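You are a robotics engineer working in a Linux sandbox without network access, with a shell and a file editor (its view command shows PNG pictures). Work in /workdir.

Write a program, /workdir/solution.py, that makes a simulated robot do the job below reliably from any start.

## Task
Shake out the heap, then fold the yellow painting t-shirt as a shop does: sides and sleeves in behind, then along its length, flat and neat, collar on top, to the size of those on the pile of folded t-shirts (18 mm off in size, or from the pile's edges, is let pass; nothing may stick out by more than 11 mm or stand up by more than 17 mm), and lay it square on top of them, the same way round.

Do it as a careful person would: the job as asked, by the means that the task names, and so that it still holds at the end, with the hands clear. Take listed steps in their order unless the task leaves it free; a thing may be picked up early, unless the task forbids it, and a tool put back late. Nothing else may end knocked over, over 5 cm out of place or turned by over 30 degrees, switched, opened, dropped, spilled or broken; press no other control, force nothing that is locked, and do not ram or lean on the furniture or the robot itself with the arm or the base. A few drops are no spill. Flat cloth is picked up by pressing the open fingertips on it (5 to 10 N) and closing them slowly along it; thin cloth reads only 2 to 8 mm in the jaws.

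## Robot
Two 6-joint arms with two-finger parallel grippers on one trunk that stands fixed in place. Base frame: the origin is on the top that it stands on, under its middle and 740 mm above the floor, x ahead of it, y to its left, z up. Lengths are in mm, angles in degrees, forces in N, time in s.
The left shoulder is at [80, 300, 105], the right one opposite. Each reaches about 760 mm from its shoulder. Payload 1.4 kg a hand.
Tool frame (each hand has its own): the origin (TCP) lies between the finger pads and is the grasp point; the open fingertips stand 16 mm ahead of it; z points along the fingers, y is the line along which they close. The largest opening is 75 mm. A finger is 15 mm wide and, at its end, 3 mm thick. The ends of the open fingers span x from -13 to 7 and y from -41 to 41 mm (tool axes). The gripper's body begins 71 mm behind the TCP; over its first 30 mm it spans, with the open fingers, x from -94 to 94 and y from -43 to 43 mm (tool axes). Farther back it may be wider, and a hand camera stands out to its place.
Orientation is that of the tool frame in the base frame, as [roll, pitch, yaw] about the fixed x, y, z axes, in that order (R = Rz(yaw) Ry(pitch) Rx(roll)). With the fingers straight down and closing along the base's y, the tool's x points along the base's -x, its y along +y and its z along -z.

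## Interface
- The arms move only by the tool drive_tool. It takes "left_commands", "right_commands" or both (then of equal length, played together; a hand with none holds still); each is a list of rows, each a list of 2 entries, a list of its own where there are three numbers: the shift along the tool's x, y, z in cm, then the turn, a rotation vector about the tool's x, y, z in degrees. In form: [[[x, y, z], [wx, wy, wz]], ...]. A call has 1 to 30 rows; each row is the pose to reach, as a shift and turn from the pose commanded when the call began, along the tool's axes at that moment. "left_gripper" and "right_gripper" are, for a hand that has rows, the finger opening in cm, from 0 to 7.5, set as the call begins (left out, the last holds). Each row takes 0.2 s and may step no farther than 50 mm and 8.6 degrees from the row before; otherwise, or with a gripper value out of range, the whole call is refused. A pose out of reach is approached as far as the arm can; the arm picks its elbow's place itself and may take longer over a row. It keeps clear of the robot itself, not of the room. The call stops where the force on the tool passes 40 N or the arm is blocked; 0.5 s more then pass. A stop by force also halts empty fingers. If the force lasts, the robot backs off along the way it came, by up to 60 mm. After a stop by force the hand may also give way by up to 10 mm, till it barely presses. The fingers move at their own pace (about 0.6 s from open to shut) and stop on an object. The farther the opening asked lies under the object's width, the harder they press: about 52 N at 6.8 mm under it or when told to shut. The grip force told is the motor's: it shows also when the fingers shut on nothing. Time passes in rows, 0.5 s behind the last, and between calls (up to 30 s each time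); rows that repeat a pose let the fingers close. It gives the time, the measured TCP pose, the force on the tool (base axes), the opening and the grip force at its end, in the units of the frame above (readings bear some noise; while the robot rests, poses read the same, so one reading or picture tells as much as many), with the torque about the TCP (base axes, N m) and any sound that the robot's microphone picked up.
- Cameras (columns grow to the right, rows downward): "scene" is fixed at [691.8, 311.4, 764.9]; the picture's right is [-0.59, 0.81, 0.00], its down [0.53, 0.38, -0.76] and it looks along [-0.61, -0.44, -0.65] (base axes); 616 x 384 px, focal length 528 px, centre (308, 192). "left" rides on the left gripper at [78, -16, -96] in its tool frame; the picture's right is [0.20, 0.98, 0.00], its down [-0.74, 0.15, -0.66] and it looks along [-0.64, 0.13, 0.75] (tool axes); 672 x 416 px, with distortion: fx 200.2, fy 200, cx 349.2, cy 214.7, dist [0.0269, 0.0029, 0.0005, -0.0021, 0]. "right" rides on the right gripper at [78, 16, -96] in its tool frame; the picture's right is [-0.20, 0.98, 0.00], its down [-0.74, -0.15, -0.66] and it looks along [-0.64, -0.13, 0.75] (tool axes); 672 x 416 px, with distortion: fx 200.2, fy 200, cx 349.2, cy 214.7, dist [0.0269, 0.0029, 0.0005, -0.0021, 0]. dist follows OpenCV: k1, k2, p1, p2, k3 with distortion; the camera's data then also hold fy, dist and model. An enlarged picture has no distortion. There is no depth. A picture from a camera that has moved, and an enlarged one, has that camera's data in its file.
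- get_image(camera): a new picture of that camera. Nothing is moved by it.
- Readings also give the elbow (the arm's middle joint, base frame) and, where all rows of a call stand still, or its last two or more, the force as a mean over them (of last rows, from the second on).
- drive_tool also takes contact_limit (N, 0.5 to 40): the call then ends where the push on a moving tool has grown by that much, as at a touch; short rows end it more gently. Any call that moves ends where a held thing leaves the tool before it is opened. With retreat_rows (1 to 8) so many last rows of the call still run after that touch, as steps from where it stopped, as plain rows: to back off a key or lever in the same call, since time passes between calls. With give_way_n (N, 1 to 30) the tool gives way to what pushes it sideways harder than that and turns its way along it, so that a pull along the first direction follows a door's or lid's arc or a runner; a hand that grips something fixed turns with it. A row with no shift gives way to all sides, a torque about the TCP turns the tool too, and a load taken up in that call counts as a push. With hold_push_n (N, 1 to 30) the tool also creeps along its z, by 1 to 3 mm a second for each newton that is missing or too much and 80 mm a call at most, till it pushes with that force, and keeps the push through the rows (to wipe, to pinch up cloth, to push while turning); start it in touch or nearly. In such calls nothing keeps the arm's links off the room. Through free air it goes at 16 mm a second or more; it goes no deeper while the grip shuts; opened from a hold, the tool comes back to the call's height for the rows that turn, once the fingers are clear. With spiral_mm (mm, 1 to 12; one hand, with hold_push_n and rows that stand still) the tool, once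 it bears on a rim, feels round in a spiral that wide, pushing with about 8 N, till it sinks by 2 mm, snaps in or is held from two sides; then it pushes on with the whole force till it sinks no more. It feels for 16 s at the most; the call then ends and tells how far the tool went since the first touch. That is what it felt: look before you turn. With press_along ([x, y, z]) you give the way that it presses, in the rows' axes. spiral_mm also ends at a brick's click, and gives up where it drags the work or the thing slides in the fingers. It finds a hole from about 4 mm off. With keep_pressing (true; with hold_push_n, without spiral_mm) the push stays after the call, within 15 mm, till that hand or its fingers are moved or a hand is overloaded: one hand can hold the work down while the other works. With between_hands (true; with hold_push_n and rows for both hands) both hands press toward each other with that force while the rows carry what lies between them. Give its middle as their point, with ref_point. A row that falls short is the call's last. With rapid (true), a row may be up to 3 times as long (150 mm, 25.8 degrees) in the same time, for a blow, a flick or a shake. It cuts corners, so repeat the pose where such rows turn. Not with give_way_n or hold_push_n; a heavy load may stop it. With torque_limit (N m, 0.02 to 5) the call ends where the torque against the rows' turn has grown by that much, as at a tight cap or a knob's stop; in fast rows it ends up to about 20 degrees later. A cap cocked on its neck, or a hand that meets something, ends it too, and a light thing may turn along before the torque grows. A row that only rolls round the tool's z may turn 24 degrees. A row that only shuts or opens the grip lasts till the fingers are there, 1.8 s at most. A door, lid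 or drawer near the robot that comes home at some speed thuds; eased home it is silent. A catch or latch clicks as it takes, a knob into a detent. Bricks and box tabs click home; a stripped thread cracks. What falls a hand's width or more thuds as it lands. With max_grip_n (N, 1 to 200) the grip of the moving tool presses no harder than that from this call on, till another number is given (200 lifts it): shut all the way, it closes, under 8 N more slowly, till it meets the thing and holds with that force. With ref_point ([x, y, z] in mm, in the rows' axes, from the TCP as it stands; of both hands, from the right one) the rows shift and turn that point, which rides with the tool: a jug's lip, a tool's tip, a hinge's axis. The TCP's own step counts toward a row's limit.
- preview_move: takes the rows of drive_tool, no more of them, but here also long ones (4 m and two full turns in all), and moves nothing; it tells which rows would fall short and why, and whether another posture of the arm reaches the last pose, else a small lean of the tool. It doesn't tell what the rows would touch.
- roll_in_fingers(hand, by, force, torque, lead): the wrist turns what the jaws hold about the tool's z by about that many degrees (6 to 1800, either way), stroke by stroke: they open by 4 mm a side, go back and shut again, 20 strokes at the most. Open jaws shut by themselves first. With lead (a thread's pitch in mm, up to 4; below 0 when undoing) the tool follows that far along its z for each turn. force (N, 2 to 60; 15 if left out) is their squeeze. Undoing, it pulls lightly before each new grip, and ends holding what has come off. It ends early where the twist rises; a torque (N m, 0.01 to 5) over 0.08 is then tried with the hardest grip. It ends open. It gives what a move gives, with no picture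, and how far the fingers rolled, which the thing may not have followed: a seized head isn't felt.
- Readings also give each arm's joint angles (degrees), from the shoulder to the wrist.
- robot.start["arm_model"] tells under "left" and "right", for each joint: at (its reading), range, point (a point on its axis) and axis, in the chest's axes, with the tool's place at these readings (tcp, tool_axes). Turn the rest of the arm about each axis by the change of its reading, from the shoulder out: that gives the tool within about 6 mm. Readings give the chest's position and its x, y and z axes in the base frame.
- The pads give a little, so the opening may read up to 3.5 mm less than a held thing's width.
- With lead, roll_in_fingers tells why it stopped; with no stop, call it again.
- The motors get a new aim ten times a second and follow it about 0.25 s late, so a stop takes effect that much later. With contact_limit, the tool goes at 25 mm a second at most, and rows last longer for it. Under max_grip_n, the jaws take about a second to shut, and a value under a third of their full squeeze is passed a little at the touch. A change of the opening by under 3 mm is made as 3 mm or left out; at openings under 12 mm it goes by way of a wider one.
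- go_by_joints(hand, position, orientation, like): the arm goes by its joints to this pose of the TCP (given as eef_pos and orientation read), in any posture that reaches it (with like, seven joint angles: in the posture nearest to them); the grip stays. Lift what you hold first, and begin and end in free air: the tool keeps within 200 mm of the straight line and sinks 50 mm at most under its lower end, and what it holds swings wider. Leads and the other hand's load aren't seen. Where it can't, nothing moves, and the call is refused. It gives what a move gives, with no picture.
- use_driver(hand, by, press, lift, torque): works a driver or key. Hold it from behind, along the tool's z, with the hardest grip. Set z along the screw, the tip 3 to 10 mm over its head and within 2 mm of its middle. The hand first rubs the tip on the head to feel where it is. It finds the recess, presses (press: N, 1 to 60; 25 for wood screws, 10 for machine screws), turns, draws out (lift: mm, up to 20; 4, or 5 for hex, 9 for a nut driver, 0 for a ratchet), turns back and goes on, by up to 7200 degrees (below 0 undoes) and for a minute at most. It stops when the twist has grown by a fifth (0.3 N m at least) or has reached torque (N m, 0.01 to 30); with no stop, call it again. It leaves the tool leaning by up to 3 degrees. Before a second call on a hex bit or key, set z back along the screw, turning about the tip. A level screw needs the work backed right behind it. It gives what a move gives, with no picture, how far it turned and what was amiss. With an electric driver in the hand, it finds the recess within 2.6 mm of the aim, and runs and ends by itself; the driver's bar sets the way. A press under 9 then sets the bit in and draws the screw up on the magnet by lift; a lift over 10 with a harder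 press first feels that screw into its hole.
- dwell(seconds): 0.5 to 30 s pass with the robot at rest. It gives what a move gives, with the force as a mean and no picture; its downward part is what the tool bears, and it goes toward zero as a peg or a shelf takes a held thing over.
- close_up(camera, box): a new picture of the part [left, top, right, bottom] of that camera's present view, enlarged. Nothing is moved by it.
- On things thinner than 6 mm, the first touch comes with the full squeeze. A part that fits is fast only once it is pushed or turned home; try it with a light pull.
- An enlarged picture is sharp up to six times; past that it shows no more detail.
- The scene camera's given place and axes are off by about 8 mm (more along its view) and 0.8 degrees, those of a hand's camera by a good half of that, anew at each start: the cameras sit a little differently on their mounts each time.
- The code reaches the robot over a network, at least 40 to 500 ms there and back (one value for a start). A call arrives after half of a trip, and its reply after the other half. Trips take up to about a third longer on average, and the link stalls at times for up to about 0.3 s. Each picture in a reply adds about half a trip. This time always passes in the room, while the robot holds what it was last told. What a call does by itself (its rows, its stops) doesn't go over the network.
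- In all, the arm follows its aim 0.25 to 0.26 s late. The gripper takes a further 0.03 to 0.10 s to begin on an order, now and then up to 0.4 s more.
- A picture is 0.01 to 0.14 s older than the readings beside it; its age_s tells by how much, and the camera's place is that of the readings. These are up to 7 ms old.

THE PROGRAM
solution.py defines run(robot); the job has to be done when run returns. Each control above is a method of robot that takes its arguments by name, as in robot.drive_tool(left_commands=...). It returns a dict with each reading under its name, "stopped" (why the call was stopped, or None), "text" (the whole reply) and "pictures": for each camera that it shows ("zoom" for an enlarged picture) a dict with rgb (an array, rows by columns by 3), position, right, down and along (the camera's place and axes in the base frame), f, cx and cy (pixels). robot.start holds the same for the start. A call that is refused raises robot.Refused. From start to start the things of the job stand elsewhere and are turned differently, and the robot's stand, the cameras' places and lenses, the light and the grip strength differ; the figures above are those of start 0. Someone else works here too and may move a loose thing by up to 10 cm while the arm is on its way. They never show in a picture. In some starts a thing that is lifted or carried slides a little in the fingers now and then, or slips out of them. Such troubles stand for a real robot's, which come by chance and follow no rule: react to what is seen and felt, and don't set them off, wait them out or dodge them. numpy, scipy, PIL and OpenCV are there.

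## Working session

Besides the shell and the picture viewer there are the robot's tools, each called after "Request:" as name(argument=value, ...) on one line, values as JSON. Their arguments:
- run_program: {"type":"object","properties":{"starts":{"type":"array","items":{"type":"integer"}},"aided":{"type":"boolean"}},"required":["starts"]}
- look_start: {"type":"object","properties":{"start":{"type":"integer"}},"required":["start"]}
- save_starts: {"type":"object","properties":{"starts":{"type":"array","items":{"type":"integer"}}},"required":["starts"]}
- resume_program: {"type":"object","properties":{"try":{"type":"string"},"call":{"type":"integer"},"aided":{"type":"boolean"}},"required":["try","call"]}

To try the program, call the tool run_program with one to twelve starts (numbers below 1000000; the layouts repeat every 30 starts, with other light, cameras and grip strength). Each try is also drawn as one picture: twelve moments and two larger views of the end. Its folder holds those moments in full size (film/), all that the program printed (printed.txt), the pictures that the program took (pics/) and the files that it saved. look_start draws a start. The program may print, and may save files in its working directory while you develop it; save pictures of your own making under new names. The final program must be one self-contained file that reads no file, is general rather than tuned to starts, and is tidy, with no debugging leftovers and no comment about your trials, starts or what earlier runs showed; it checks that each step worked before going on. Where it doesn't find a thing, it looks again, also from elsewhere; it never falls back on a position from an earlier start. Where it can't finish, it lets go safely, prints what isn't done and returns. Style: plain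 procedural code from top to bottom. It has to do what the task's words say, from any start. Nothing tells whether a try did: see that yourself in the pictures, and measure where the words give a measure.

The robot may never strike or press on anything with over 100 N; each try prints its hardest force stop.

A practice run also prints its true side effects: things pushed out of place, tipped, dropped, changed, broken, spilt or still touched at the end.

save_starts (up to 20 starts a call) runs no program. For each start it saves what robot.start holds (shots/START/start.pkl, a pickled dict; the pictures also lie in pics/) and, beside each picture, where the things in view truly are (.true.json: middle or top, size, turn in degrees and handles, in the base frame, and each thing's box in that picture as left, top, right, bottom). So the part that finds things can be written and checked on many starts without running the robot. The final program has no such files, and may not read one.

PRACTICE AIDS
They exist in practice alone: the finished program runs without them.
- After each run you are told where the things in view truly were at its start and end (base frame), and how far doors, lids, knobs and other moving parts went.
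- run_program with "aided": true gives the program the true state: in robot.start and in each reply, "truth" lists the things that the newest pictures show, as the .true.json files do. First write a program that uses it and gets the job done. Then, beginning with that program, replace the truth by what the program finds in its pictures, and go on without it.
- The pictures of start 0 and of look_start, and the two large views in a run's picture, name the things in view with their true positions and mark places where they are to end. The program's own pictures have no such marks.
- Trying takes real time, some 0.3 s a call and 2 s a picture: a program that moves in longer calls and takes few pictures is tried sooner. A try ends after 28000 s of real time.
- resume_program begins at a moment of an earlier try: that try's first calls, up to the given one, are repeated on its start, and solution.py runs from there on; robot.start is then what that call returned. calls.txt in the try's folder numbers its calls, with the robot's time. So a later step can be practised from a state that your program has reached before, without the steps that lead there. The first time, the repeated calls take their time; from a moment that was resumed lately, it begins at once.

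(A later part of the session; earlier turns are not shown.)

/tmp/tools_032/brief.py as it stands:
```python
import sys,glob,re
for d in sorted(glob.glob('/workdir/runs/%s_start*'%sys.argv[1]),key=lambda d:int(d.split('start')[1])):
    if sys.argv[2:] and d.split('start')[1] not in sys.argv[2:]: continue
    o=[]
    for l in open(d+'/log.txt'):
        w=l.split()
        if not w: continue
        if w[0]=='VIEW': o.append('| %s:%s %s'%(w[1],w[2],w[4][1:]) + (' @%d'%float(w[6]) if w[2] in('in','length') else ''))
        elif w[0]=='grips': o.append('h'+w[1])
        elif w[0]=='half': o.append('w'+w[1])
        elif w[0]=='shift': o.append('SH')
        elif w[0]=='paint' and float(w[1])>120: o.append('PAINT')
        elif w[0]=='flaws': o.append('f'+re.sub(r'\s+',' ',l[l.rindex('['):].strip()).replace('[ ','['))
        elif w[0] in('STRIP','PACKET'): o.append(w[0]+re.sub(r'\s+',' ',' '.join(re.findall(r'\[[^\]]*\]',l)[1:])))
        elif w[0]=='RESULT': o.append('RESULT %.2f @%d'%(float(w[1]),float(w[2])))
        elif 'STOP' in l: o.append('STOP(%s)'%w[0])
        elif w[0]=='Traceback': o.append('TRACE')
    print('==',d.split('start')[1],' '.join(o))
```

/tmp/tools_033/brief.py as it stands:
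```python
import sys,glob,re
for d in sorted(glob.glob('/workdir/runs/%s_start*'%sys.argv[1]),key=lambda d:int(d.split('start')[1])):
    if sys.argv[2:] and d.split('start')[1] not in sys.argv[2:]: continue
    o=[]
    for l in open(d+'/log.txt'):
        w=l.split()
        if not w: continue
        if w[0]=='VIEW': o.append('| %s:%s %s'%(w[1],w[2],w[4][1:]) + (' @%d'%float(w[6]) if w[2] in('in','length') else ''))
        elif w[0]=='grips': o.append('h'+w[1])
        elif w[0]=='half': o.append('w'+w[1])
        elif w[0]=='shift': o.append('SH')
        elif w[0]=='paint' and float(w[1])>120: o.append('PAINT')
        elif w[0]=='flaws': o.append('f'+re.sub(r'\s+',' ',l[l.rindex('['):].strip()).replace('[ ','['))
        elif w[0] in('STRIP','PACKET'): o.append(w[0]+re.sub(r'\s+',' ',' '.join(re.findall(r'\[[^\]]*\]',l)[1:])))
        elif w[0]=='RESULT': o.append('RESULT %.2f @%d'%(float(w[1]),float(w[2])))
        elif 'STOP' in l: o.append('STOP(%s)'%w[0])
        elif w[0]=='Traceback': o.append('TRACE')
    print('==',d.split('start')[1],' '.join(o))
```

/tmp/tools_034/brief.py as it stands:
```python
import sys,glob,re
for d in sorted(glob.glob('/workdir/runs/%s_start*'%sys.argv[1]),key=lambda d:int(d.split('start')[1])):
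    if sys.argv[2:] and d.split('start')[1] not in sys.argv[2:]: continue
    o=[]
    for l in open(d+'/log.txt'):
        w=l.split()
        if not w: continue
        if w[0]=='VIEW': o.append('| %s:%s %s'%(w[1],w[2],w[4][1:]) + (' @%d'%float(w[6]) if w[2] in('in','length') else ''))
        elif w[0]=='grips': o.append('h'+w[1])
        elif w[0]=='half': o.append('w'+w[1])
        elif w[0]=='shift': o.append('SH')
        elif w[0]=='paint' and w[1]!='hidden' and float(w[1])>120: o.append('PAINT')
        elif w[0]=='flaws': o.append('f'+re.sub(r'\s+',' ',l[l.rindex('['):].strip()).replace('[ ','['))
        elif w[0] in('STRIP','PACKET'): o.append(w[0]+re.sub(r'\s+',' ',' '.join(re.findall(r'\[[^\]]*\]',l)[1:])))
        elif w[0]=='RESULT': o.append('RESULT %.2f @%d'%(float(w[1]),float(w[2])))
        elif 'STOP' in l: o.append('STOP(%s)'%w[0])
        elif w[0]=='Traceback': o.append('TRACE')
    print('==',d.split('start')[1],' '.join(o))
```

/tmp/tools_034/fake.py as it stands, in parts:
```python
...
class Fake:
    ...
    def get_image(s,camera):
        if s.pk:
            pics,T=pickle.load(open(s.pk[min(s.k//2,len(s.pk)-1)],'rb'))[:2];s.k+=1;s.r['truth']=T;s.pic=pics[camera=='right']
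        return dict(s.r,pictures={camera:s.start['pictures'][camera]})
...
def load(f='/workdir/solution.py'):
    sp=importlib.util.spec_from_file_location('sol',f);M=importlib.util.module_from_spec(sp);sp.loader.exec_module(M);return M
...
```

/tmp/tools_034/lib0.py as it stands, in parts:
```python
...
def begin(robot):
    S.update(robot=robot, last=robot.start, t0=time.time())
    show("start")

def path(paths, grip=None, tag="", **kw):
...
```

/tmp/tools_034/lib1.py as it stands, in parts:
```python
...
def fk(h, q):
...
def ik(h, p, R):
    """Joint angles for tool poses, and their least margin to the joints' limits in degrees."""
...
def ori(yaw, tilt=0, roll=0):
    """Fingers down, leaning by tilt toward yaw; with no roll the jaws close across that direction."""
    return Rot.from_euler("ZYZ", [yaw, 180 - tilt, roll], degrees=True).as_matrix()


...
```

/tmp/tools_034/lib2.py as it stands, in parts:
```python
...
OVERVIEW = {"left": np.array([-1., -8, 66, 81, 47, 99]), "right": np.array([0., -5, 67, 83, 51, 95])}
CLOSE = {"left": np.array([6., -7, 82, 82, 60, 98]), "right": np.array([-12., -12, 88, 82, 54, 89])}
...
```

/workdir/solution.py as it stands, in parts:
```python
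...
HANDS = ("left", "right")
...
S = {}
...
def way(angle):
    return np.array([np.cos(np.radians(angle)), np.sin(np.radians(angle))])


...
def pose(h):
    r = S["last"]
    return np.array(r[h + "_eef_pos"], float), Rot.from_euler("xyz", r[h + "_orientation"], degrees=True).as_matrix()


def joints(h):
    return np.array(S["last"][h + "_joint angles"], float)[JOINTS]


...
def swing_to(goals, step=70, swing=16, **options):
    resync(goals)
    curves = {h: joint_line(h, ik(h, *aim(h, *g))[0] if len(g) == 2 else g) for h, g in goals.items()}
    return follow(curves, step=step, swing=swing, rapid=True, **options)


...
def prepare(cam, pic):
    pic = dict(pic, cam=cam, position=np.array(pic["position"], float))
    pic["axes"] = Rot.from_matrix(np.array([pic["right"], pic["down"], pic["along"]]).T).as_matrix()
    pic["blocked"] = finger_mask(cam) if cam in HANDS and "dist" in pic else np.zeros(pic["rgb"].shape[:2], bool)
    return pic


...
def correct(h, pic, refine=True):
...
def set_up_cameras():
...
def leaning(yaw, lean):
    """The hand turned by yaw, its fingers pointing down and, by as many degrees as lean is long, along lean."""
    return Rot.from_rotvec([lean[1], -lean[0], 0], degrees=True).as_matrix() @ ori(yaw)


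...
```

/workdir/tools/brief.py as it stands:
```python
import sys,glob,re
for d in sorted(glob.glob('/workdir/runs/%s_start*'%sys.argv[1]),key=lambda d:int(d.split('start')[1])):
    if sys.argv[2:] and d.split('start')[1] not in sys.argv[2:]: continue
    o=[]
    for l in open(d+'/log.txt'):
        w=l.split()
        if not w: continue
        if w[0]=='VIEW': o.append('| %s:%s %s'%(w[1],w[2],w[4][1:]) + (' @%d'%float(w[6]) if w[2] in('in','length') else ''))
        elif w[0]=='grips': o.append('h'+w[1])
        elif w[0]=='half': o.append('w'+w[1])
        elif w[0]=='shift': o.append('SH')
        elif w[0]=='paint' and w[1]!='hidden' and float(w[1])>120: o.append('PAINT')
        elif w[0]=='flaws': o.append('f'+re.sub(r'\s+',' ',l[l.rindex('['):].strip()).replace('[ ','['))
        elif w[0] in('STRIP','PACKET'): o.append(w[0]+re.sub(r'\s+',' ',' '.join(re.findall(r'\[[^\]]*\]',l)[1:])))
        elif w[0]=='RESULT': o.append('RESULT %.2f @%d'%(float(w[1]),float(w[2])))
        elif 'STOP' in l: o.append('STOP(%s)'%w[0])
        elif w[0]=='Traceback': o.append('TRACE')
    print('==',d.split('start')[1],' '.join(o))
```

View /workdir/view/a.png

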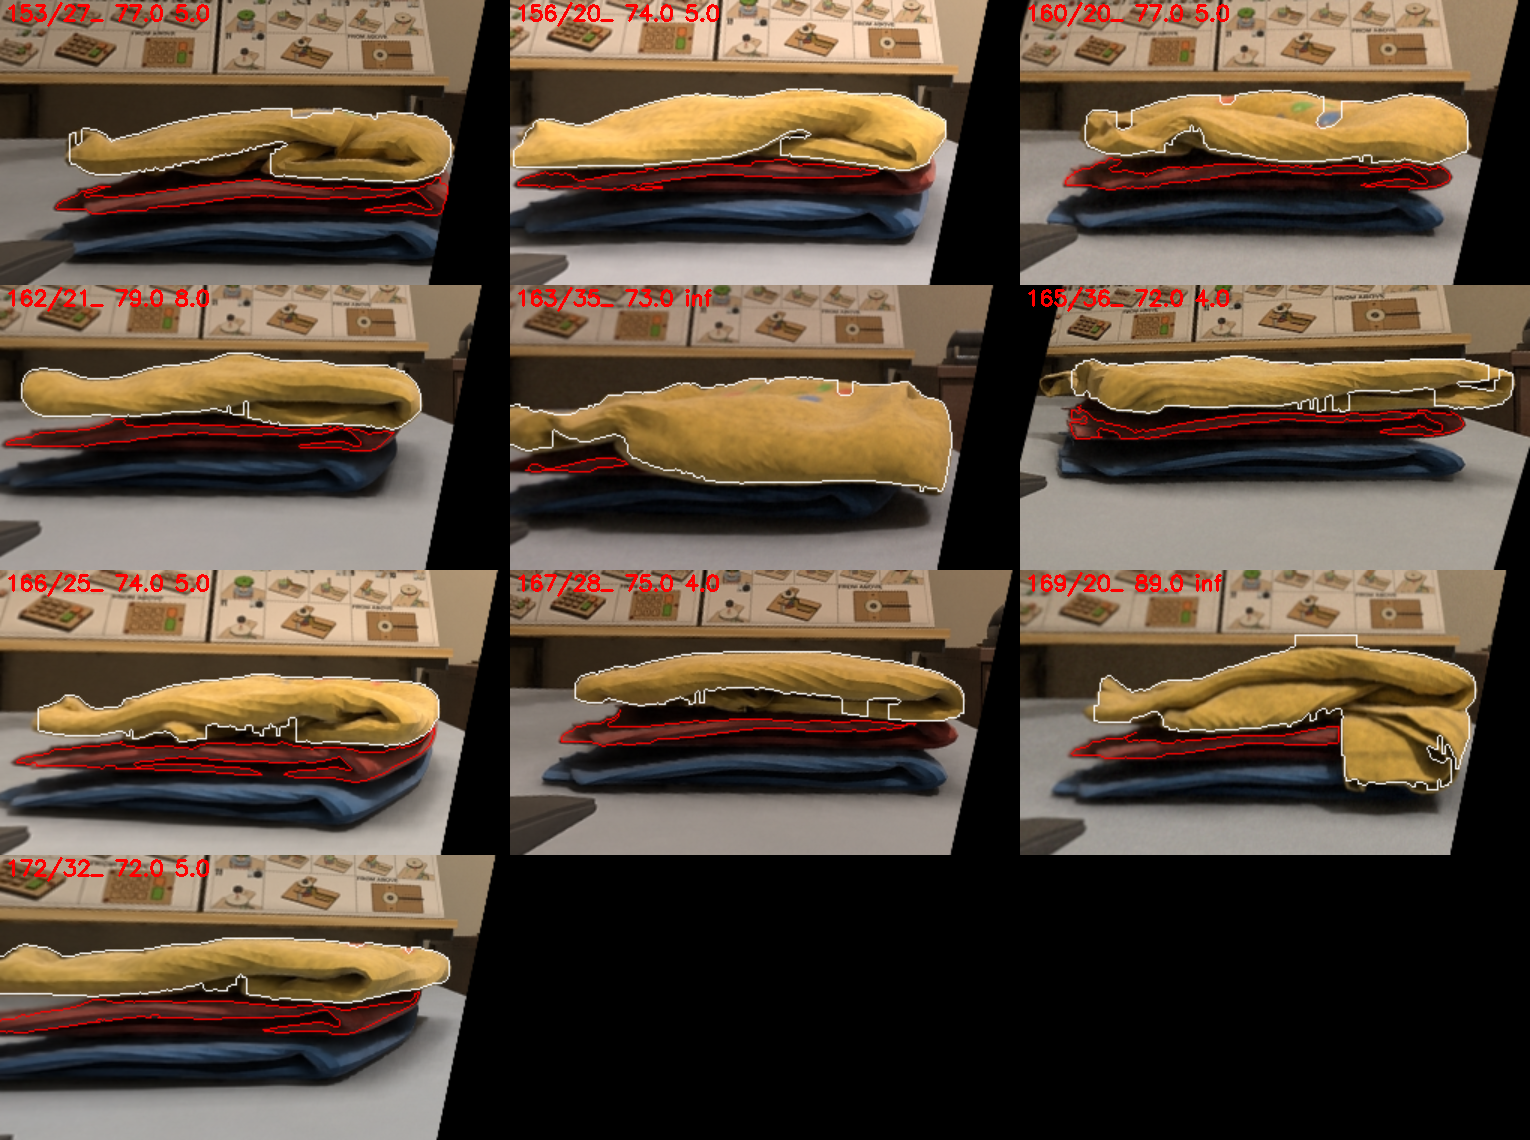

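```bash
cd /workdir; python3 tools/brief.py 034
```

```text
== 150 | 2:heap .14 | 3:one .25 h0.03 w173 | 4:corners .53 h0.97 w162 | 5:in .83 @92 PAINT h0 w208 | 6:side .73 SH | 7:side .74 SH | 8:side .77 h1 w145 | 9:in .74 @181 f[1.7 -1.9 0. 0. 3. 3. 0.2] h0 w263 | 10:top .63 h0.6 w170 | 11:in .85 @235 f[0.8 -1. 0. 0. -0. 0.9 0. ] | 12:body .62 w229 | 13:top .71 h0.6 w167 | 14:in .85 @325 f[0.7 -0.7 0. 0. -0.5 0.6 0.6] | 15:body .57 w252 | 16:top .63 h0.6 w165 | 17:in .85 @411 f[0.8 -0.8 0. 0. 0.4 0.4 0.4] | 18:body .59 w230 | 19:top .71 h0.6 w164 | 20:in .86 @502 f[0.9 -1.1 0. 0. 0.8 0.3 0.2] | 21:body .58 w252 | 22:top .69 h0.6 w168 | 23:in .85 @589 f[0.7 -0.7 0. 0. 0.3 0.3 0.2] | 24:body .58 w234 | 25:top .71 h0.6 w164 | 26:in .85 @675 f[0.9 -0.9 0. 0. 0.4 0.2 0.1] | 27:body .56 w229
== 153 | 2:heap .16 | 3:one .25 h0.08 w179 | 4:corners .72 h0.71 w157 | 5:in .76 @103 PAINT h0 w155 | 6:side .67 h1 w142 | 7:in .60 @168 h0.37 w120 | 8:corners .65 h0.37 STOP(lift) | 9:corners .67 h0.25 w156 | 10:in .70 @249 f[1.7 -1.1 1.1 9. 1.9 2.3 0.4] h0 w147 | 11:top .54 h0.6 w164 | 12:in .78 @309 f[0.6 -0.3 1.1 9. -0.2 3.6 0.3] | 13:one .28 h0.03 w175 | 14:corners .46 h0.6 w126 | 15:in .84 @393 f[2.2 -0.7 0. 0. -0.6 0.1 0. ] h0 w245 | 16:top .72 h0.6 w187 | 17:in .88 @450 f[0.4 -0.2 0. 0. -0.8 0.1 0.4] | 18:body .71 | 19:sleeve .63 | 20:sides .50 STRIP[195 253] [ 15. 205.] | 22:length .27 @566 PACKET[204 236] [6. 6.] STOP(feel) STOP(scoop) RESULT 0.45 @732
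== 156 | 2:heap .16 | 3:one .25 h0.02 w227 | 4:corners .61 h0.7 | 5:corners .61 h0.68 w154 | 6:in .84 @128 PAINT h0 w168 | 7:side .72 h1 w149 | 8:in .73 @199 f[2.5 -2.5 1.1 0. 2.8 6.6 0.3] h0 w204 | 9:top .73 h0.6 w160 | 10:in .91 @259 f[0.1 -0.1 0. 0. 0. 0.4 0.4] | 11:body .76 | 12:body .73 | 13:sleeve .62 | 14:sides .54 STRIP[219 250] [ 20. 198.] | 16:length .28 @407 PACKET[222 231] [10. 4.] RESULT 1.19 @556 | 22:one .41 h0.0 w246 | 23:corners .55 SH | 24:corners .56 SH | 25:corners .58 h0.0 w259 | 26:corners .50 h0.0 w246
== 158 | 3:heap .13 | 4:one .25 h0.07 w196 | 5:corners .52 h0.03 w195 | 6:corners .47 h0.06 w165 | 7:corners .48 h0.1 w160 | 8:corners .57 h0.0 w232 | 9:corners .53 h0.98 w164 | 10:in .88 @224 PAINT h0 w193 | 11:side .70 h1 w147 | 12:in .75 @287 f[2.1 -1.6 1.1 0. 3.1 2.6 0.9] h0 w223 | 13:top .72 h0.6 w166 | 14:in .90 @341 f[0.5 -0.3 0. 0. -0.5 0. 0.2] | 15:body .61 | 16:sleeve .50 | 17:sides .41 STRIP[167 243] [ 7. 213.] | 18:heap .42 | 19:heap .42 | 20:heap .42 | 21:heap .42 | 22:heap .42 | 23:one .32 h0.03 w142 | 24:corners .66 h0.2 w161 | 25:in .85 @561 h0.97 w181 | 26:in .83 @596 h0.99 w167 | 27:in .81 @626 h0.45 | 28:in .82 @642 h0.42 | 29:in .79 @661 f[0.7 1.6 0. 0. 2.1 0.6 0.5] h0 w240
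== 160 | 3:heap .15 | 4:one .27 h0.02 w176 | 5:corners .45 h0.42 w184 | 6:corners .64 h0.99 w169 | 7:in .94 @125 PAINT h0 w188 | 8:side .73 h1 w166 | 9:in .82 @194 f[1.2 -1.4 1.1 0. 0.8 2.4 1.2] h0 w242 | 10:top .75 h0.6 w175 | 11:in .91 @243 f[0.1 -0.2 0. 0. -0.4 0. 0.1] | 12:body .68 | 13:sleeve .58 | 14:sides .53 STRIP[216 260] [ 1. 209.] | 16:length .27 @347 PACKET[209 232] [8. 7.] RESULT 0.82 @462 | 22:one .31 h0.0 w221 | 23:corners .43 h0.18 w133 | 24:corners .43 h0.64 w166 | 25:in .67 @578 f[2.4 -1.9 1.1 0. 5.1 7.5 0.4] h0 w180 | 26:top .69 h0.6 w254 | 27:corners .68 h0.7 w169 | 28:in .91 @662 PAINT h0 w174
== 162 | 3:heap .15 | 4:one .30 h0.07 w227 | 5:corners .30 h0.0 w242 | 6:corners .25 h0.51 | 7:corners .26 h0.38 w120 | 8:corners .37 h0.13 w152 | 9:corners .61 h0.7 w167 | 10:in .85 @189 f[0.3 -0.4 0. 0. -0.4 0.1 0.1] | 11:body .72 | 12:body .71 | 13:sleeve .61 | 14:sides .48 STRIP[194 239] [ 8. 205.] | 16:length .27 @310 PACKET[209 236] [8. 8.] RESULT 0.44 @445
== 163 | 3:heap .14 | 4:one .20 h0.02 w186 | 5:corners .48 h0.6 w155 | 6:in .82 @92 PAINT h0 | 7:in .82 @108 PAINT h0 w173 | 8:side .62 SH | 9:side .66 SH | 10:side .69 h1 w154 | 11:in .66 @194 f[2. -2.2 1.1 0. 2.3 3.3 0.7] h0 w240 | 12:top .56 h0.6 w174 | 13:in .76 @246 f[0.4 -0.2 0. 0. 1.8 0.2 0.2] h0 w220 | 14:top .68 h0.6 w176 | 15:in .83 @295 f[0.4 -0.4 0. 0. -0.8 0.1 0.7] | 16:body .63 w220 | 17:top .70 h0.6 w186 | 18:in .79 @383 f[0.4 -0.7 0. 0. -1.1 0.2 0.5] | 19:body .61 w219 | 20:top .70 h0.6 w176 | 21:in .84 @470 f[0.5 -0.5 0. 0. -1.2 0.1 0.3] | 22:body .63 w221 | 23:top .69 h0.6 w173 | 24:in .83 @557 f[0.5 -0.5 0. 0. -1.2 0.9 0.6] | 25:body .63 | 26:sleeve .54 | 27:sides .47 STRIP[199 224] [ 9. 210.] | 29:length .27 @647 PACKET[209 231] [5. 4.] RESULT inf @818
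== 165 | 3:heap .16 | 4:one .24 h0.02 w192 | 5:corners .64 SH | 6:corners .66 h0.46 w169 | 7:in .83 @130 PAINT h0 w193 | 8:side .73 h1 w156 | 9:in .82 @197 f[0.9 -0.4 0. 0. -0. 1.2 1. ] h0 w244 | 10:top .71 h0.6 w196 | 11:in .78 @260 f[0.1 -0.2 1.1 0. -1.6 0.1 0.9] | 12:body .73 | 13:sleeve .62 | 14:sides .55 STRIP[217 261] [ 4. 205.] | 16:length .31 @379 PACKET[233 239] [6. 4.] | 17:heap .32 | 18:one .33 h0.0 | 19:one .34 h0.0 w229 | 20:corners .48 h0.0 w250 | 21:corners .66 h0.0 w233 | 22:corners .44 h0.03 w181 | 23:corners .39 h0.0 w259 | 24:corners .52 h0.0 w221 | 25:corners .50 h0.59 w168 | 26:in .78 @646 f[0.5 -0.7 0. 0. -0.5 0.2 0.3] | 27:body .72 | 28:sleeve .61 | 29:sides .52 STRIP[209 248] [ 8. 208.] | 31:length .27 @769 PACKET[215 228] [12. 9.] RESULT 1.24 @938
== 166 | 3:heap .15 | 4:one .27 h0.03 w208 | 5:corners .43 h0.38 w231 | 6:corners .72 SH | 7:corners .64 SH | 8:corners .53 h0.31 w169 | 9:in .73 @169 h0.53 w171 | 10:in .69 @199 h0.5 w153 | 11:in .76 @232 PAINT h0 w186 | 12:side .72 h1 w153 | 13:in .74 @293 f[1.8 -1.8 0. 0. 2.8 2.7 0.2] h0 w234 | 14:top .72 h0.6 w164 | 15:in .89 @347 f[0.5 -0.6 0. 0. -0.3 0.1 0. ] | 16:body .66 | 17:sleeve .57 | 18:sides .49 STRIP[195 238] [ 10. 210.] | 20:length .26 @442 PACKET[199 235] [10. 5.] RESULT 0.60 @601
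== 167 | 3:heap .17 | 4:one .24 h0.12 w164 | 5:corners .68 h0.56 w151 | 6:in .87 @95 PAINT h0 w180 | 7:side .80 h1 w164 | 8:in .75 @152 f[1.1 -0.9 1.1 0. 4. 2. 0.2] h0 w223 | 9:top .59 h0.6 w188 | 10:in .83 @202 f[0.4 -0.2 1.1 0. -0.5 0.7 0.1] | 11:body .66 | 12:sleeve .57 | 13:sides .53 STRIP[224 253] [ 7. 212.] w142 | 14:top .58 h0.6 w148 | 15:in .78 @323 f[2.1 -2.4 0. 0. -0.3 3.7 0. ] h0 w265 | 16:top .68 h0.6 w195 | 17:in .83 @375 f[0.3 -0.3 0. 0. -0.7 0.9 0.1] | 18:body .72 | 19:sleeve .64 | 20:sides .55 STRIP[216 267] [ 4. 200.] | 22:length .28 @476 PACKET[217 231] [8. 3.] RESULT 0.73 @614 | 30:one .43 h0.0 w265 | 31:corners .43 h0.0 w255
== 169 | 2:heap .15 | 3:one .27 h0.02 w208 | 4:corners .48 h0.39 w156 | 5:in .92 @89 PAINT h0 w181 | 6:side .74 h1 w154 | 7:in .81 @149 f[1.4 -0.7 0. 0. 2.3 2.7 0.6] h0 w232 | 8:top .72 h0.6 w168 | 9:in .92 @199 f[0.2 -0.3 0. 0. -0.3 0.2 0. ] | 10:body .66 | 11:sleeve .57 | 12:sides .52 STRIP[204 260] [ 3. 207.] | 14:length .27 @298 PACKET[202 239] [11. 6.] RESULT inf @449 | 22:one .38 h0.0 w260 | 23:corners .43 h0.76 w154 | 24:in .78 @525 PAINT h0 w198 | 25:side .67 SH | 26:side .71 h1 w120 | 27:in .64 @597 h0.31 w238 | 28:corners .81 h0.99 w172 | 29:in .87 @652 f[0.4 -0.4 0. 0. -0.1 0.2 0.4] | 30:body .66 w250
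== 172 | 3:heap .17 | 4:heap .16 | 5:one .28 h0.0 w238 | 6:corners .55 h0.55 w145 | 7:in .83 @116 PAINT h0 w173 | 8:side .72 h1 w112 | 9:in .66 @177 h0.03 w203 | 10:corners .79 SH | 11:corners .74 h0.48 w136 | 12:corners .62 h0.08 w254 | 13:corners .68 SH | 14:corners .65 SH | 15:corners .58 h0.02 w206 | 16:corners .80 SH | 17:corners .70 h0.94 w153 | 18:in .87 @404 PAINT h0 w183 | 19:side .64 h1 w144 | 20:in .95 @466 f[1.2 -0.1 0. 0. -1. 1.3 0.8] h0 w262 | 21:top .70 h0.6 w200 | 22:in .89 @521 f[0.2 0. 0. 0. 0.4 0.4 0. ] | 23:body .74 | 24:sleeve .65 | 25:sides .56 STRIP[214 275] [ 7. 204.] | 27:length .27 @623 PACKET[212 236] [8. 4.] RESULT 0.65 @767
```

```bash
cd /workdir; cat tools/fake.py | head -60; python3 /tmp/pl4.py | tail -32; cat > /tmp/j1.py <<'E'
import sys,numpy as np,pickle
sys.path.insert(0,'/workdir/tools');import fake
np.set_printoptions(linewidth=200,precision=2,suppress=True)
M=fake.load()
class R: start=pickle.load(open('/workdir/shots/0/start.pkl','rb'))
M.dev_begin=lambda r:None
M.begin(R)
for h in M.HANDS:
  for name,q in (('ov',M.OVERVIEW[h]),('close',M.CLOSE[h]),('pinch',M.ik(h,np.array([400,150*(1 if h=='left' else -1),16.]),M.ori(0))[0])):
    p,Rm,ax,pt=M.fk(h,q)
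    print(h,name,q,'tcp',p,'z',Rm[:,2]);print(np.radians(np.cross(ax,p-pt)).T)
E
python3 /tmp/j1.py
```

```text
"""Kinematic stand-in for the robot, only to catch slips in the code before a real try."""
import pickle,numpy as np,sys,importlib.util,os
from scipy.spatial.transform import Rotation as Rot
class Refused(Exception):pass
class Fake:
    Refused=Refused
    def __init__(s,M,n):
        s.M=M;s.k=0;s.pk=[];s.start=pickle.load(open(f'/workdir/shots/{n}/start.pkl','rb'));s.r=dict(s.start)
        import json;s.start['truth']=s.r['truth']=json.load(open(f'/workdir/shots/{n}/pics/000_scene.true.json'))['things']
        s.c={h:(np.array(s.r[h+'_eef_pos']),Rot.from_euler('xyz',s.r[h+'_orientation'],degrees=True).as_matrix()) for h in('left','right')}
    def drive_tool(s,**k):
        s.r=dict(s.r);lim=3 if k.get('rapid') else 1;n=0
        for h in('left','right'):
            rows=k.get(h+'_commands')
            if rows is None: continue
            assert 1<=len(rows)<=30;n=len(rows)
            p0,R0=s.c[h];pp,RR=p0,R0
            for d,w in rows:
                p=p0+R0@np.array(d)*10;R=R0@Rot.from_rotvec(w,degrees=True).as_matrix()
                if np.linalg.norm(p-pp)>50*lim or np.degrees(Rot.from_matrix(RR.T@R).magnitude())>8.6*lim: raise Refused('step %s %.1f %.1f'%(h,np.linalg.norm(p-pp),np.degrees(Rot.from_matrix(RR.T@R).magnitude())))
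                pp,RR=p,R;q,miss=s.M.ik(h,p,R);miss=3-miss
                if miss>3: print('   reach',h,p.round(),round(miss),q.round())
            s.c[h]=(pp,RR);pp=pp.copy();pp[1]-=(8*(1 if h=='left' else -1) if abs(pp[1]+40)>175 and s.r[h+'_opening']<10 and pp[2]>300 else 0);s.r[h+'_eef_pos']=pp.tolist();s.r[h+'_orientation']=Rot.from_matrix(RR).as_euler('xyz',degrees=True).tolist();s.r[h+'_joint angles']=np.insert(q,2,0).tolist()
            if h+'_gripper' in k: s.r[h+'_opening']=max(4,k[h+'_gripper']*10)
        s.r['clock']+=n*.2+.8
        return s.r
    def get_image(s,camera):
        if s.pk:
            pics,T=pickle.load(open(s.pk[min(s.k//2,len(s.pk)-1)],'rb'))[:2];s.k+=1;s.r['truth']=T;s.pic=pics[camera=='right']
        return dict(s.r,pictures={camera:s.start['pictures'][camera]})
    def close_up(s,camera,box): return dict(s.r,pictures={'zoom':s.start['pictures'][camera]})
    def dwell(s,seconds): return s.r
def load(f='/workdir/solution.py'):
    sp=importlib.util.spec_from_file_location('sol',f);M=importlib.util.module_from_spec(sp);sp.loader.exec_module(M);return M
if __name__=='__main__':
    for n in sys.argv[1:]:
        os.makedirs(f'/tmp/f_start{n}',exist_ok=True);os.chdir(f'/tmp/f_start{n}');os.system('rm -f *')
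        M=load();F=Fake(M,int(n)%30);
        if os.environ.get('PK'):
            import glob;files=sorted(f for f in glob.glob(os.environ['PK']+'/*.pkl') if 'zoom' not in f)
            def photo(h): F.pk=files;F.get_image(h);M.S['last']['truth']=F.r['truth'];return F.pic
            M.photo=photo
        M.run(F);print(n,'clock',F.r['clock'])
034_start163 [-13.   5.   8.] [-8.  1.  9.] yaw [ 0.2 -0.1] [-0.9 -0.4 -3.1  1.5] [-0.9  1.2 -3.1 -0.8] pile [ 12.    5.  215.5] floor [-2.1 -6.2]
034_start165 [ 3.  2. -5.] [1. 8. 0.] yaw [0.2 0.1] [ 0.5  1.5  1.  -1.1] [-0.4  4.7 -0.7 -3. ] pile [ -6.   -1.  217.7] floor [5.  1.2]
034_start166 [-7.  3.  9.] [-6.  0.  8.] yaw [ 0.1 -0.1] [-0.7 -1.3 -2.2 -1. ] [ 0.3 -0.7  0.3  1.3] pile [  4.   -3.  210.3] floor [-5.3  2.4]
034_start167 [  2.  -5. -16.] [ 0.  2. -0.] yaw [ 0.  -0.1] [1.  1.7 2.6 0.1] [-0.7  1.9 -3.3 -3. ] pile [ -1.   6. 220.] floor [ 9.9 -6.1]
034_start169 [-3.  0.  0.] [-3.  3. -0.] yaw [ 0.2 -0.2] [-0.1 -2.  -0.5 -0.5] [-0.2  1.2 -0.9  1.5] pile [ -1.  -13.  215.7] floor [-0.8 -2.2]
034_start172 [  4.  -6. -18.] [  3.   6. -14.] yaw [ 0.4 -0.1] [0.2 0.9 0.1 0.5] [0.9 2.9 1.8 3.5] pile [  4.    0.  220.5] floor [ 3.2 -1.8]
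0 mean [-2.99 -2.03 -2.75] sd [4.91 3.11 8.94] resid [2.67 2.41 5.02]
[[ 1.23  1.81  0.91 -0.78 -2.62]
 [ 0.67 -0.69 -0.44 -0.38 -1.53]
 [-4.48 -2.99 -0.91 -0.02 -1.81]]
1 mean [-2.4   0.77 -0.12] sd [4.73 2.71 7.45] resid [3.05 1.88 4.18]
[[-2.67  1.34  1.29  0.74 -3.34]
 [ 0.92  0.8   0.14 -0.49  0.57]
 [-3.96 -2.31 -1.09  0.1   1.76]]
31 [ 4.02  3.39  8.17  3.83  2.65  6.64  4.62  6.88  2.99 12.46 13.73]
[[ 1.   -0.56 -0.79  0.62  0.21 -0.2  -0.68  0.06  0.55  0.28  0.05]
 [-0.56  1.    0.66 -0.34  0.39  0.15  0.4  -0.51 -0.3  -0.36 -0.07]
 [-0.79  0.66  1.   -0.37 -0.04 -0.02  0.38 -0.26 -0.82 -0.44 -0.1 ]
 [ 0.62 -0.34 -0.37  1.    0.22 -0.56 -0.42 -0.13  0.24  0.05  0.02]
 [ 0.21  0.39 -0.04  0.22  1.   -0.48  0.05 -0.39  0.23  0.01  0.14]
 [-0.2   0.15 -0.02 -0.56 -0.48  1.   -0.01  0.14  0.01  0.06 -0.12]
 [-0.68  0.4   0.38 -0.42  0.05 -0.01  1.   -0.21  0.   -0.34 -0.13]
 [ 0.06 -0.51 -0.26 -0.13 -0.39  0.14 -0.21  1.   -0.    0.52  0.21]
 [ 0.55 -0.3  -0.82  0.24  0.23  0.01  0.   -0.    1.    0.23  0.  ]
 [ 0.28 -0.36 -0.44  0.05  0.01  0.06 -0.34  0.52  0.23  1.    0.84]
 [ 0.05 -0.07 -0.1   0.02  0.14 -0.12 -0.13  0.21  0.    0.84  1.  ]]
[[ 1.   -0.38 -0.72  0.47  0.38 -0.12]
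 [-0.38  1.    0.38 -0.15  0.33  0.29]
 [-0.72  0.38  1.   -0.42 -0.32  0.15]
 [ 0.47 -0.15 -0.42  1.    0.2  -0.36]
 [ 0.38  0.33 -0.32  0.2   1.   -0.05]
 [-0.12  0.29  0.15 -0.36 -0.05  1.  ]]
left ov [-1. -8. 66. 81. 47. 99.] tcp [335.85 159.56 426.37] z [ 0.49 -0.67 -0.55]
[[-2.45  5.61  1.05 -2.11  1.63  0.62]
 [-4.81  0.1   0.02 -0.04  1.63  0.1 ]
 [-0.   -4.42 -5.06 -1.99 -1.91  0.44]]
left close [ 6. -7. 82. 82. 60. 98.] tcp [337.03 149.31 310.13] z [ 0.28 -0.53 -0.8 ]
[[-2.63  3.56 -0.99 -3.09  1.04  0.73]
 [-4.84 -0.37  0.1   0.33  2.04  0.02]
 [-0.   -4.73 -5.3  -1.44 -1.94  0.25]]
left pinch [21.34 34.35 84.73 60.92 90.   21.34] tcp [400.   150.    16.01] z [-0.  0. -1.]
[[-2.62 -1.45 -4.99 -3.91  1.06 -0.  ]
 [-5.93  0.57  1.95  1.53  2.7  -0.77]
 [-0.   -6.13 -3.53  0.71 -0.28  0.  ]]
right ov [ 0. -5. 67. 83. 51. 95.] tcp [ 348.98 -161.23  394.36] z [ 0.45  0.63 -0.64]
[[-2.42  5.05  0.46 -2.47  1.39  0.65]
 [ 5.04 -0.   -0.    0.   -1.77 -0.05]
 [ 0.   -4.69 -5.1  -1.81 -1.98  0.4 ]]
right close [-12. -12.  88.  82.  54.  89.] tcp [ 338.15 -222.75  311.11] z [ 0.42  0.51 -0.75]
[[-1.35  3.52 -0.89 -2.9   0.46  0.7 ]
 [ 4.85 -0.75  0.19  0.62 -2.04 -0.14]
 [ 0.   -4.12 -5.08 -1.18 -2.16  0.3 ]]
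right pinch [21.33 34.36 84.72 60.91 90.   21.33] tcp [ 400. -150.   16.] z [ 0. -0. -1.]
[[-2.62 -1.45 -4.99 -3.91  1.06  0.  ]
 [ 5.93 -0.56 -1.95 -1.53 -2.7   0.77]
 [ 0.   -6.13 -3.53  0.72 -0.28 -0.  ]]
```

```bash
cd /workdir; cat mk.sh; cat > tools/exp_cal.py <<'E'


def run(robot):
    begin(robot)
    set_up_cameras()
    data = []

    def shoot(name):
        for h in HANDS:
            pic = prepare(h, S["robot"].get_image(camera=h)["pictures"][h])
            data.append((name, h, pic, correct(h, pic), joints(h), pose(h)))
    shoot("ov")
    swing_to(CLOSE, hold=1)
    shoot("close")
    for x, y, z, yaw, tilt in [(480, 170, 130, -118, 0), (300, 170, 130, -125, 0), (220, 220, 130, -120, 0), (200, 220, 130, 50, 0), (280, 220, 130, 80, 0),
                               (480, 220, 130, 88, 0), (480, 170, 130, -115, 0), (380, 190, 130, -125, 0)]:
        goals = {h: (np.array([x, s * y, z], float), ori(s * yaw, tilt)) for h, s in zip(HANDS, (1, -1))}
        swing_to(goals, hold=1, tag="p")
        shoot("p%d_%d" % (x, yaw))
    for x in (300, 420):
        goals = {h: (np.array([x, s * 130., 120]), leaning(s * 110 - s * 90 + 180 * 0 + (0), -55 * way(s * 110))) for h, s in zip(HANDS, (1, -1))}
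        swing_to(goals, hold=1, tag="s")
        shoot("s%d" % x)
    swing_to(OVERVIEW, hold=1)
    shoot("ov")
    pickle.dump((data, S["arm"], S["offsets"], S["edges"]), open("cal.pk", "wb"))
E
cat tools/lib[1-7].py tools/dev.py tools/exp_cal.py > solution.py; python3 tools/fake.py 3; cat /tmp/f_start3/log.txt | cut -c1-200
```

```text
cd /workdir; cat tools/lib1.py tools/lib2.py tools/lib3.py tools/lib4.py tools/lib5.py tools/lib6.py tools/lib7.py tools/dev.py > solution.py
3 clock 32.599999999999994
calib t=2.2/0 | l [441 343 352] e[0 0 0]/0 tilt45 F[ 0 -1  0] o75.0 g0 | r [ 441 -343  352] e[0 0 0]/0 tilt45 F[ 0 -1 -1] o75.0 g0 c496 
calib t=4.4/0 | l [415 300 326] e[0 0 0]/0 tilt45 F[ 0 -1  0] o75.0 g0 | r [ 415 -300  326] e[0 0 0]/0 tilt45 F[ 0 -1 -1] o75.0 g0 c500 
calib t=6.8/0 | l [336 160 426] e[0 0 0]/0 tilt56 F[ 0 -1  0] o75.0 g0 | r [ 349 -161  394] e[0 0 0]/0 tilt50 F[ 0 -1 -1] o75.0 g0 c255 
offsets left [ 2.4  4.1 -0.2  0.3 -0.2 -0.1]
offsets right [-2.9 -1.2 -0.2  1.3 -0.3  0.3]
 t=8.2/0 | l [337 149 310] e[0 0 0]/0 tilt37 F[ 0 -1  0] o75.0 g0 | r [ 338 -223  311] e[0 0 0]/0 tilt41 F[ 0 -1 -1] o75.0 g0 c263 
p t=12.0/0 | l [479 170 146] e[0 0 0]/0 tilt7 F[ 0 -1  0] o75.0 g0 | r [ 478 -170  146] e[0 0 0]/0 tilt6 F[ 0 -1 -1] o75.0 g0 c157 
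p t=13.6/1 | l [300 170 146] e[0 0 0]/0 tilt4 F[ 0 -1  0] o75.0 g0 | r [ 300 -170  146] e[0 0 0]/0 tilt2 F[ 0 -1 -1] o75.0 g0 c137 
p t=15.0/1 | l [220 220 146] e[0 0 0]/0 tilt3 F[ 0 -1  0] o75.0 g0 | r [ 219 -220  146] e[0 0 0]/0 tilt2 F[ 0 -1 -1] o75.0 g0 c234 
p t=18.2/1 | l [200 220 146] e[0 0 0]/0 tilt3 F[ 0 -1  0] o75.0 g0 | r [ 199 -220  146] e[0 0 0]/0 tilt2 F[ 0 -1 -1] o75.0 g0 c245 
p t=19.6/1 | l [280 220 146] e[0 0 0]/0 tilt4 F[ 0 -1  0] o75.0 g0 | r [ 280 -220  146] e[0 0 0]/0 tilt2 F[ 0 -1 -1] o75.0 g0 c203 
p t=21.2/1 | l [480 220 146] e[0 0 0]/0 tilt5 F[ 0 -1  0] o75.0 g0 | r [ 478 -220  146] e[0 0 0]/0 tilt6 F[ 0 -1 -1] o75.0 g0 c203 
p t=24.8/1 | l [479 170 146] e[0 0 0]/0 tilt7 F[ 0 -1  0] o75.0 g0 | r [ 478 -170  146] e[0 0 0]/0 tilt6 F[ 0 -1 -1] o75.0 g0 c155 
p t=26.2/1 | l [380 190 146] e[0 0 0]/0 tilt4 F[ 0 -1  0] o75.0 g0 | r [ 380 -190  146] e[0 0 0]/0 tilt1 F[ 0 -1 -1] o75.0 g0 c190 
s t=29.2/1 | l [296 142 129] e[0 0 0]/0 tilt56 F[ 0 -1  0] o75.0 g0 | r [ 296 -142  129] e[0 0 0]/0 tilt54 F[ 0 -1 -1] o75.0 g0 c241 
s t=30.6/1 | l [416 142 129] e[0 0 0]/0 tilt57 F[ 0 -1  0] o75.0 g0 | r [ 416 -142  129] e[0 0 0]/0 tilt54 F[ 0 -1 -1] o75.0 g0 c241 
 t=32.6/1 | l [336 160 426] e[0 0 0]/0 tilt56 F[ 0 -1  0] o75.0 g0 | r [ 349 -161  394] e[0 0 0]/0 tilt50 F[ 0 -1 -1] o75.0 g0 c255 
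```

```bash
cd /workdir; python3 - <<'E'
s=open('tools/exp_cal.py').read()
i=s.index('    for x in (300, 420):');j=s.index('    swing_to(OVERVIEW, hold=1)\n    shoot("ov")')
s=s[:i]+s[j:]
s=s.replace("(480, 170, 130, -118, 0), ","")
open('tools/exp_cal.py','w').write(s)
E
cat tools/lib[1-7].py tools/dev.py tools/exp_cal.py > solution.py; python3 tools/fake.py 3
```

```text
3 clock 28.400000000000002
```

Request:
run_program(starts=[150,163,172,158,167,166,165,169], aided=true)

```text
start 150: the program ran to its end; ended at 32 s after 38 calls; force stops 0; side effects: none; picture: runs/035_start150/film.png
truly, at the start (base frame, mm): yellow painting t-shirt middle [245.0, 61.0, 35.0], its own corners (two of the hem, then the upper outer ends) [[250.0, 142.0, 2.0], [268.0, 66.0, 1.0], [147.0, 44.0, 1.0], [318.0, 122.0, 3.0]], the middle of its top edge [192.0, -30.0, 2.0], 17% lying open; folded red t-shirt middle [357.0, 412.0, 31.0], turned 97.0 degrees; folded blue t-shirt middle [345.0, 401.0, 10.0], turned 95.0 degrees
truly, at the end (base frame, mm): yellow painting t-shirt middle [245.0, 61.0, 35.0], its own corners (two of the hem, then the upper outer ends) [[250.0, 142.0, 2.0], [268.0, 66.0, 1.0], [147.0, 44.0, 1.0], [318.0, 122.0, 3.0]], the middle of its top edge [192.0, -30.0, 2.0], 17% lying open

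start 163: the program ran to its end; ended at 30 s after 38 calls; force stops 0; side effects: none; picture: runs/035_start163/film.png
truly, at the start (base frame, mm): yellow painting t-shirt middle [225.0, 79.0, 35.0], its own corners (two of the hem, then the upper outer ends) [[220.0, -2.0, 2.0], [202.0, 74.0, 1.0], [323.0, 96.0, 1.0], [152.0, 18.0, 3.0]], the middle of its top edge [278.0, 170.0, 2.0], 17% lying open; folded red t-shirt middle [368.0, 339.0, 31.0], turned 77.0 degrees; folded blue t-shirt middle [358.0, 341.0, 10.0], turned 75.0 degrees
truly, at the end (base frame, mm): yellow painting t-shirt middle [225.0, 79.0, 35.0], its own corners (two of the hem, then the upper outer ends) [[220.0, -2.0, 2.0], [202.0, 74.0, 1.0], [323.0, 96.0, 1.0], [152.0, 18.0, 3.0]], the middle of its top edge [278.0, 170.0, 2.0], 17% lying open; folded red t-shirt middle [368.0, 339.0, 31.0], turned 77.0 degrees

start 172: the program ran to its end; ended at 35 s after 38 calls; force stops 0; side effects: none; picture: runs/035_start172/film.png
truly, at the start (base frame, mm): yellow painting t-shirt middle [225.0, 79.0, 35.0], its own corners (two of the hem, then the upper outer ends) [[220.0, -2.0, 2.0], [202.0, 74.0, 1.0], [323.0, 96.0, 1.0], [152.0, 18.0, 3.0]], the middle of its top edge [278.0, 170.0, 2.0], 17% lying open; folded red t-shirt middle [334.0, 450.0, 31.0], turned 69.0 degrees; folded blue t-shirt middle [324.0, 448.0, 10.0], turned 67.0 degrees
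truly, at the end (base frame, mm): yellow painting t-shirt middle [225.0, 79.0, 35.0], its own corners (two of the hem, then the upper outer ends) [[220.0, -2.0, 2.0], [202.0, 74.0, 1.0], [323.0, 96.0, 1.0], [152.0, 18.0, 3.0]], the middle of its top edge [278.0, 170.0, 2.0], 17% lying open

start 158: the program ran to its end; ended at 35 s after 38 calls; force stops 0; side effects: none; picture: runs/035_start158/film.png
truly, at the start (base frame, mm): yellow painting t-shirt middle [225.0, 79.0, 35.0], its own corners (two of the hem, then the upper outer ends) [[220.0, -2.0, 2.0], [202.0, 74.0, 1.0], [323.0, 96.0, 1.0], [152.0, 18.0, 3.0]], the middle of its top edge [278.0, 170.0, 2.0], 17% lying open; folded red t-shirt middle [331.0, 463.0, 31.0], turned 91.0 degrees; folded blue t-shirt middle [322.0, 458.0, 10.0], turned 89.0 degrees
truly, at the end (base frame, mm): yellow painting t-shirt middle [225.0, 79.0, 35.0], its own corners (two of the hem, then the upper outer ends) [[220.0, -2.0, 2.0], [202.0, 74.0, 1.0], [323.0, 96.0, 1.0], [152.0, 18.0, 3.0]], the middle of its top edge [278.0, 170.0, 2.0], 17% lying open

start 167: the program ran to its end; ended at 29 s after 38 calls; force stops 0; side effects: none; picture: runs/035_start167/film.png
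truly, at the start (base frame, mm): yellow painting t-shirt middle [225.0, 79.0, 35.0], its own corners (two of the hem, then the upper outer ends) [[220.0, -2.0, 2.0], [202.0, 74.0, 1.0], [323.0, 96.0, 1.0], [152.0, 18.0, 3.0]], the middle of its top edge [278.0, 170.0, 2.0], 17% lying open; folded red t-shirt middle [357.0, 429.0, 31.0], turned 94.0 degrees; folded blue t-shirt middle [345.0, 421.0, 10.0], turned 92.0 degrees
truly, at the end (base frame, mm): yellow painting t-shirt middle [225.0, 79.0, 35.0], its own corners (two of the hem, then the upper outer ends) [[220.0, -2.0, 2.0], [202.0, 74.0, 1.0], [323.0, 96.0, 1.0], [152.0, 18.0, 3.0]], the middle of its top edge [278.0, 170.0, 2.0], 17% lying open

start 166: the program ran to its end; ended at 34 s after 38 calls; force stops 0; side effects: none; picture: runs/035_start166/film.png
truly, at the start (base frame, mm): yellow painting t-shirt middle [245.0, 61.0, 35.0], its own corners (two of the hem, then the upper outer ends) [[250.0, 142.0, 2.0], [268.0, 66.0, 1.0], [147.0, 44.0, 1.0], [318.0, 122.0, 3.0]], the middle of its top edge [192.0, -30.0, 2.0], 17% lying open; folded red t-shirt middle [325.0, 445.0, 31.0], turned 74.0 degrees; folded blue t-shirt middle [316.0, 446.0, 10.0], turned 71.0 degrees
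truly, at the end (base frame, mm): yellow painting t-shirt middle [245.0, 61.0, 35.0], its own corners (two of the hem, then the upper outer ends) [[250.0, 142.0, 2.0], [268.0, 66.0, 1.0], [147.0, 44.0, 1.0], [318.0, 122.0, 3.0]], the middle of its top edge [192.0, -30.0, 2.0], 17% lying open

start 165: the program ran to its end; ended at 44 s after 38 calls; force stops 0; side effects: none; picture: runs/035_start165/film.png
truly, at the start (base frame, mm): yellow painting t-shirt middle [225.0, 79.0, 35.0], its own corners (two of the hem, then the upper outer ends) [[220.0, -2.0, 2.0], [202.0, 74.0, 1.0], [323.0, 96.0, 1.0], [152.0, 18.0, 3.0]], the middle of its top edge [278.0, 170.0, 2.0], 17% lying open; folded red t-shirt middle [329.0, 342.0, 31.0], turned 117.0 degrees; folded blue t-shirt middle [322.0, 334.0, 10.0], turned 114.0 degrees
truly, at the end (base frame, mm): yellow painting t-shirt middle [225.0, 79.0, 35.0], its own corners (two of the hem, then the upper outer ends) [[220.0, -2.0, 2.0], [202.0, 74.0, 1.0], [323.0, 96.0, 1.0], [152.0, 18.0, 3.0]], the middle of its top edge [278.0, 170.0, 2.0], 17% lying open; folded red t-shirt middle [329.0, 342.0, 31.0], turned 117.0 degrees; folded blue t-shirt middle [322.0, 334.0, 10.0], turned 114.0 degrees

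start 169: the program ran to its end; ended at 29 s after 38 calls; force stops 0; side effects: none; picture: runs/035_start169/film.png
truly, at the start (base frame, mm): yellow painting t-shirt middle [245.0, 61.0, 35.0], its own corners (two of the hem, then the upper outer ends) [[250.0, 142.0, 2.0], [268.0, 66.0, 1.0], [147.0, 44.0, 1.0], [318.0, 122.0, 3.0]], the middle of its top edge [192.0, -30.0, 2.0], 17% lying open; folded red t-shirt middle [339.0, 429.0, 31.0], turned 84.0 degrees; folded blue t-shirt middle [329.0, 431.0, 10.0], turned 82.0 degrees
truly, at the end (base frame, mm): yellow painting t-shirt middle [245.0, 61.0, 35.0], its own corners (two of the hem, then the upper outer ends) [[250.0, 142.0, 2.0], [268.0, 66.0, 1.0], [147.0, 44.0, 1.0], [318.0, 122.0, 3.0]], the middle of its top edge [192.0, -30.0, 2.0], 17% lying open
```

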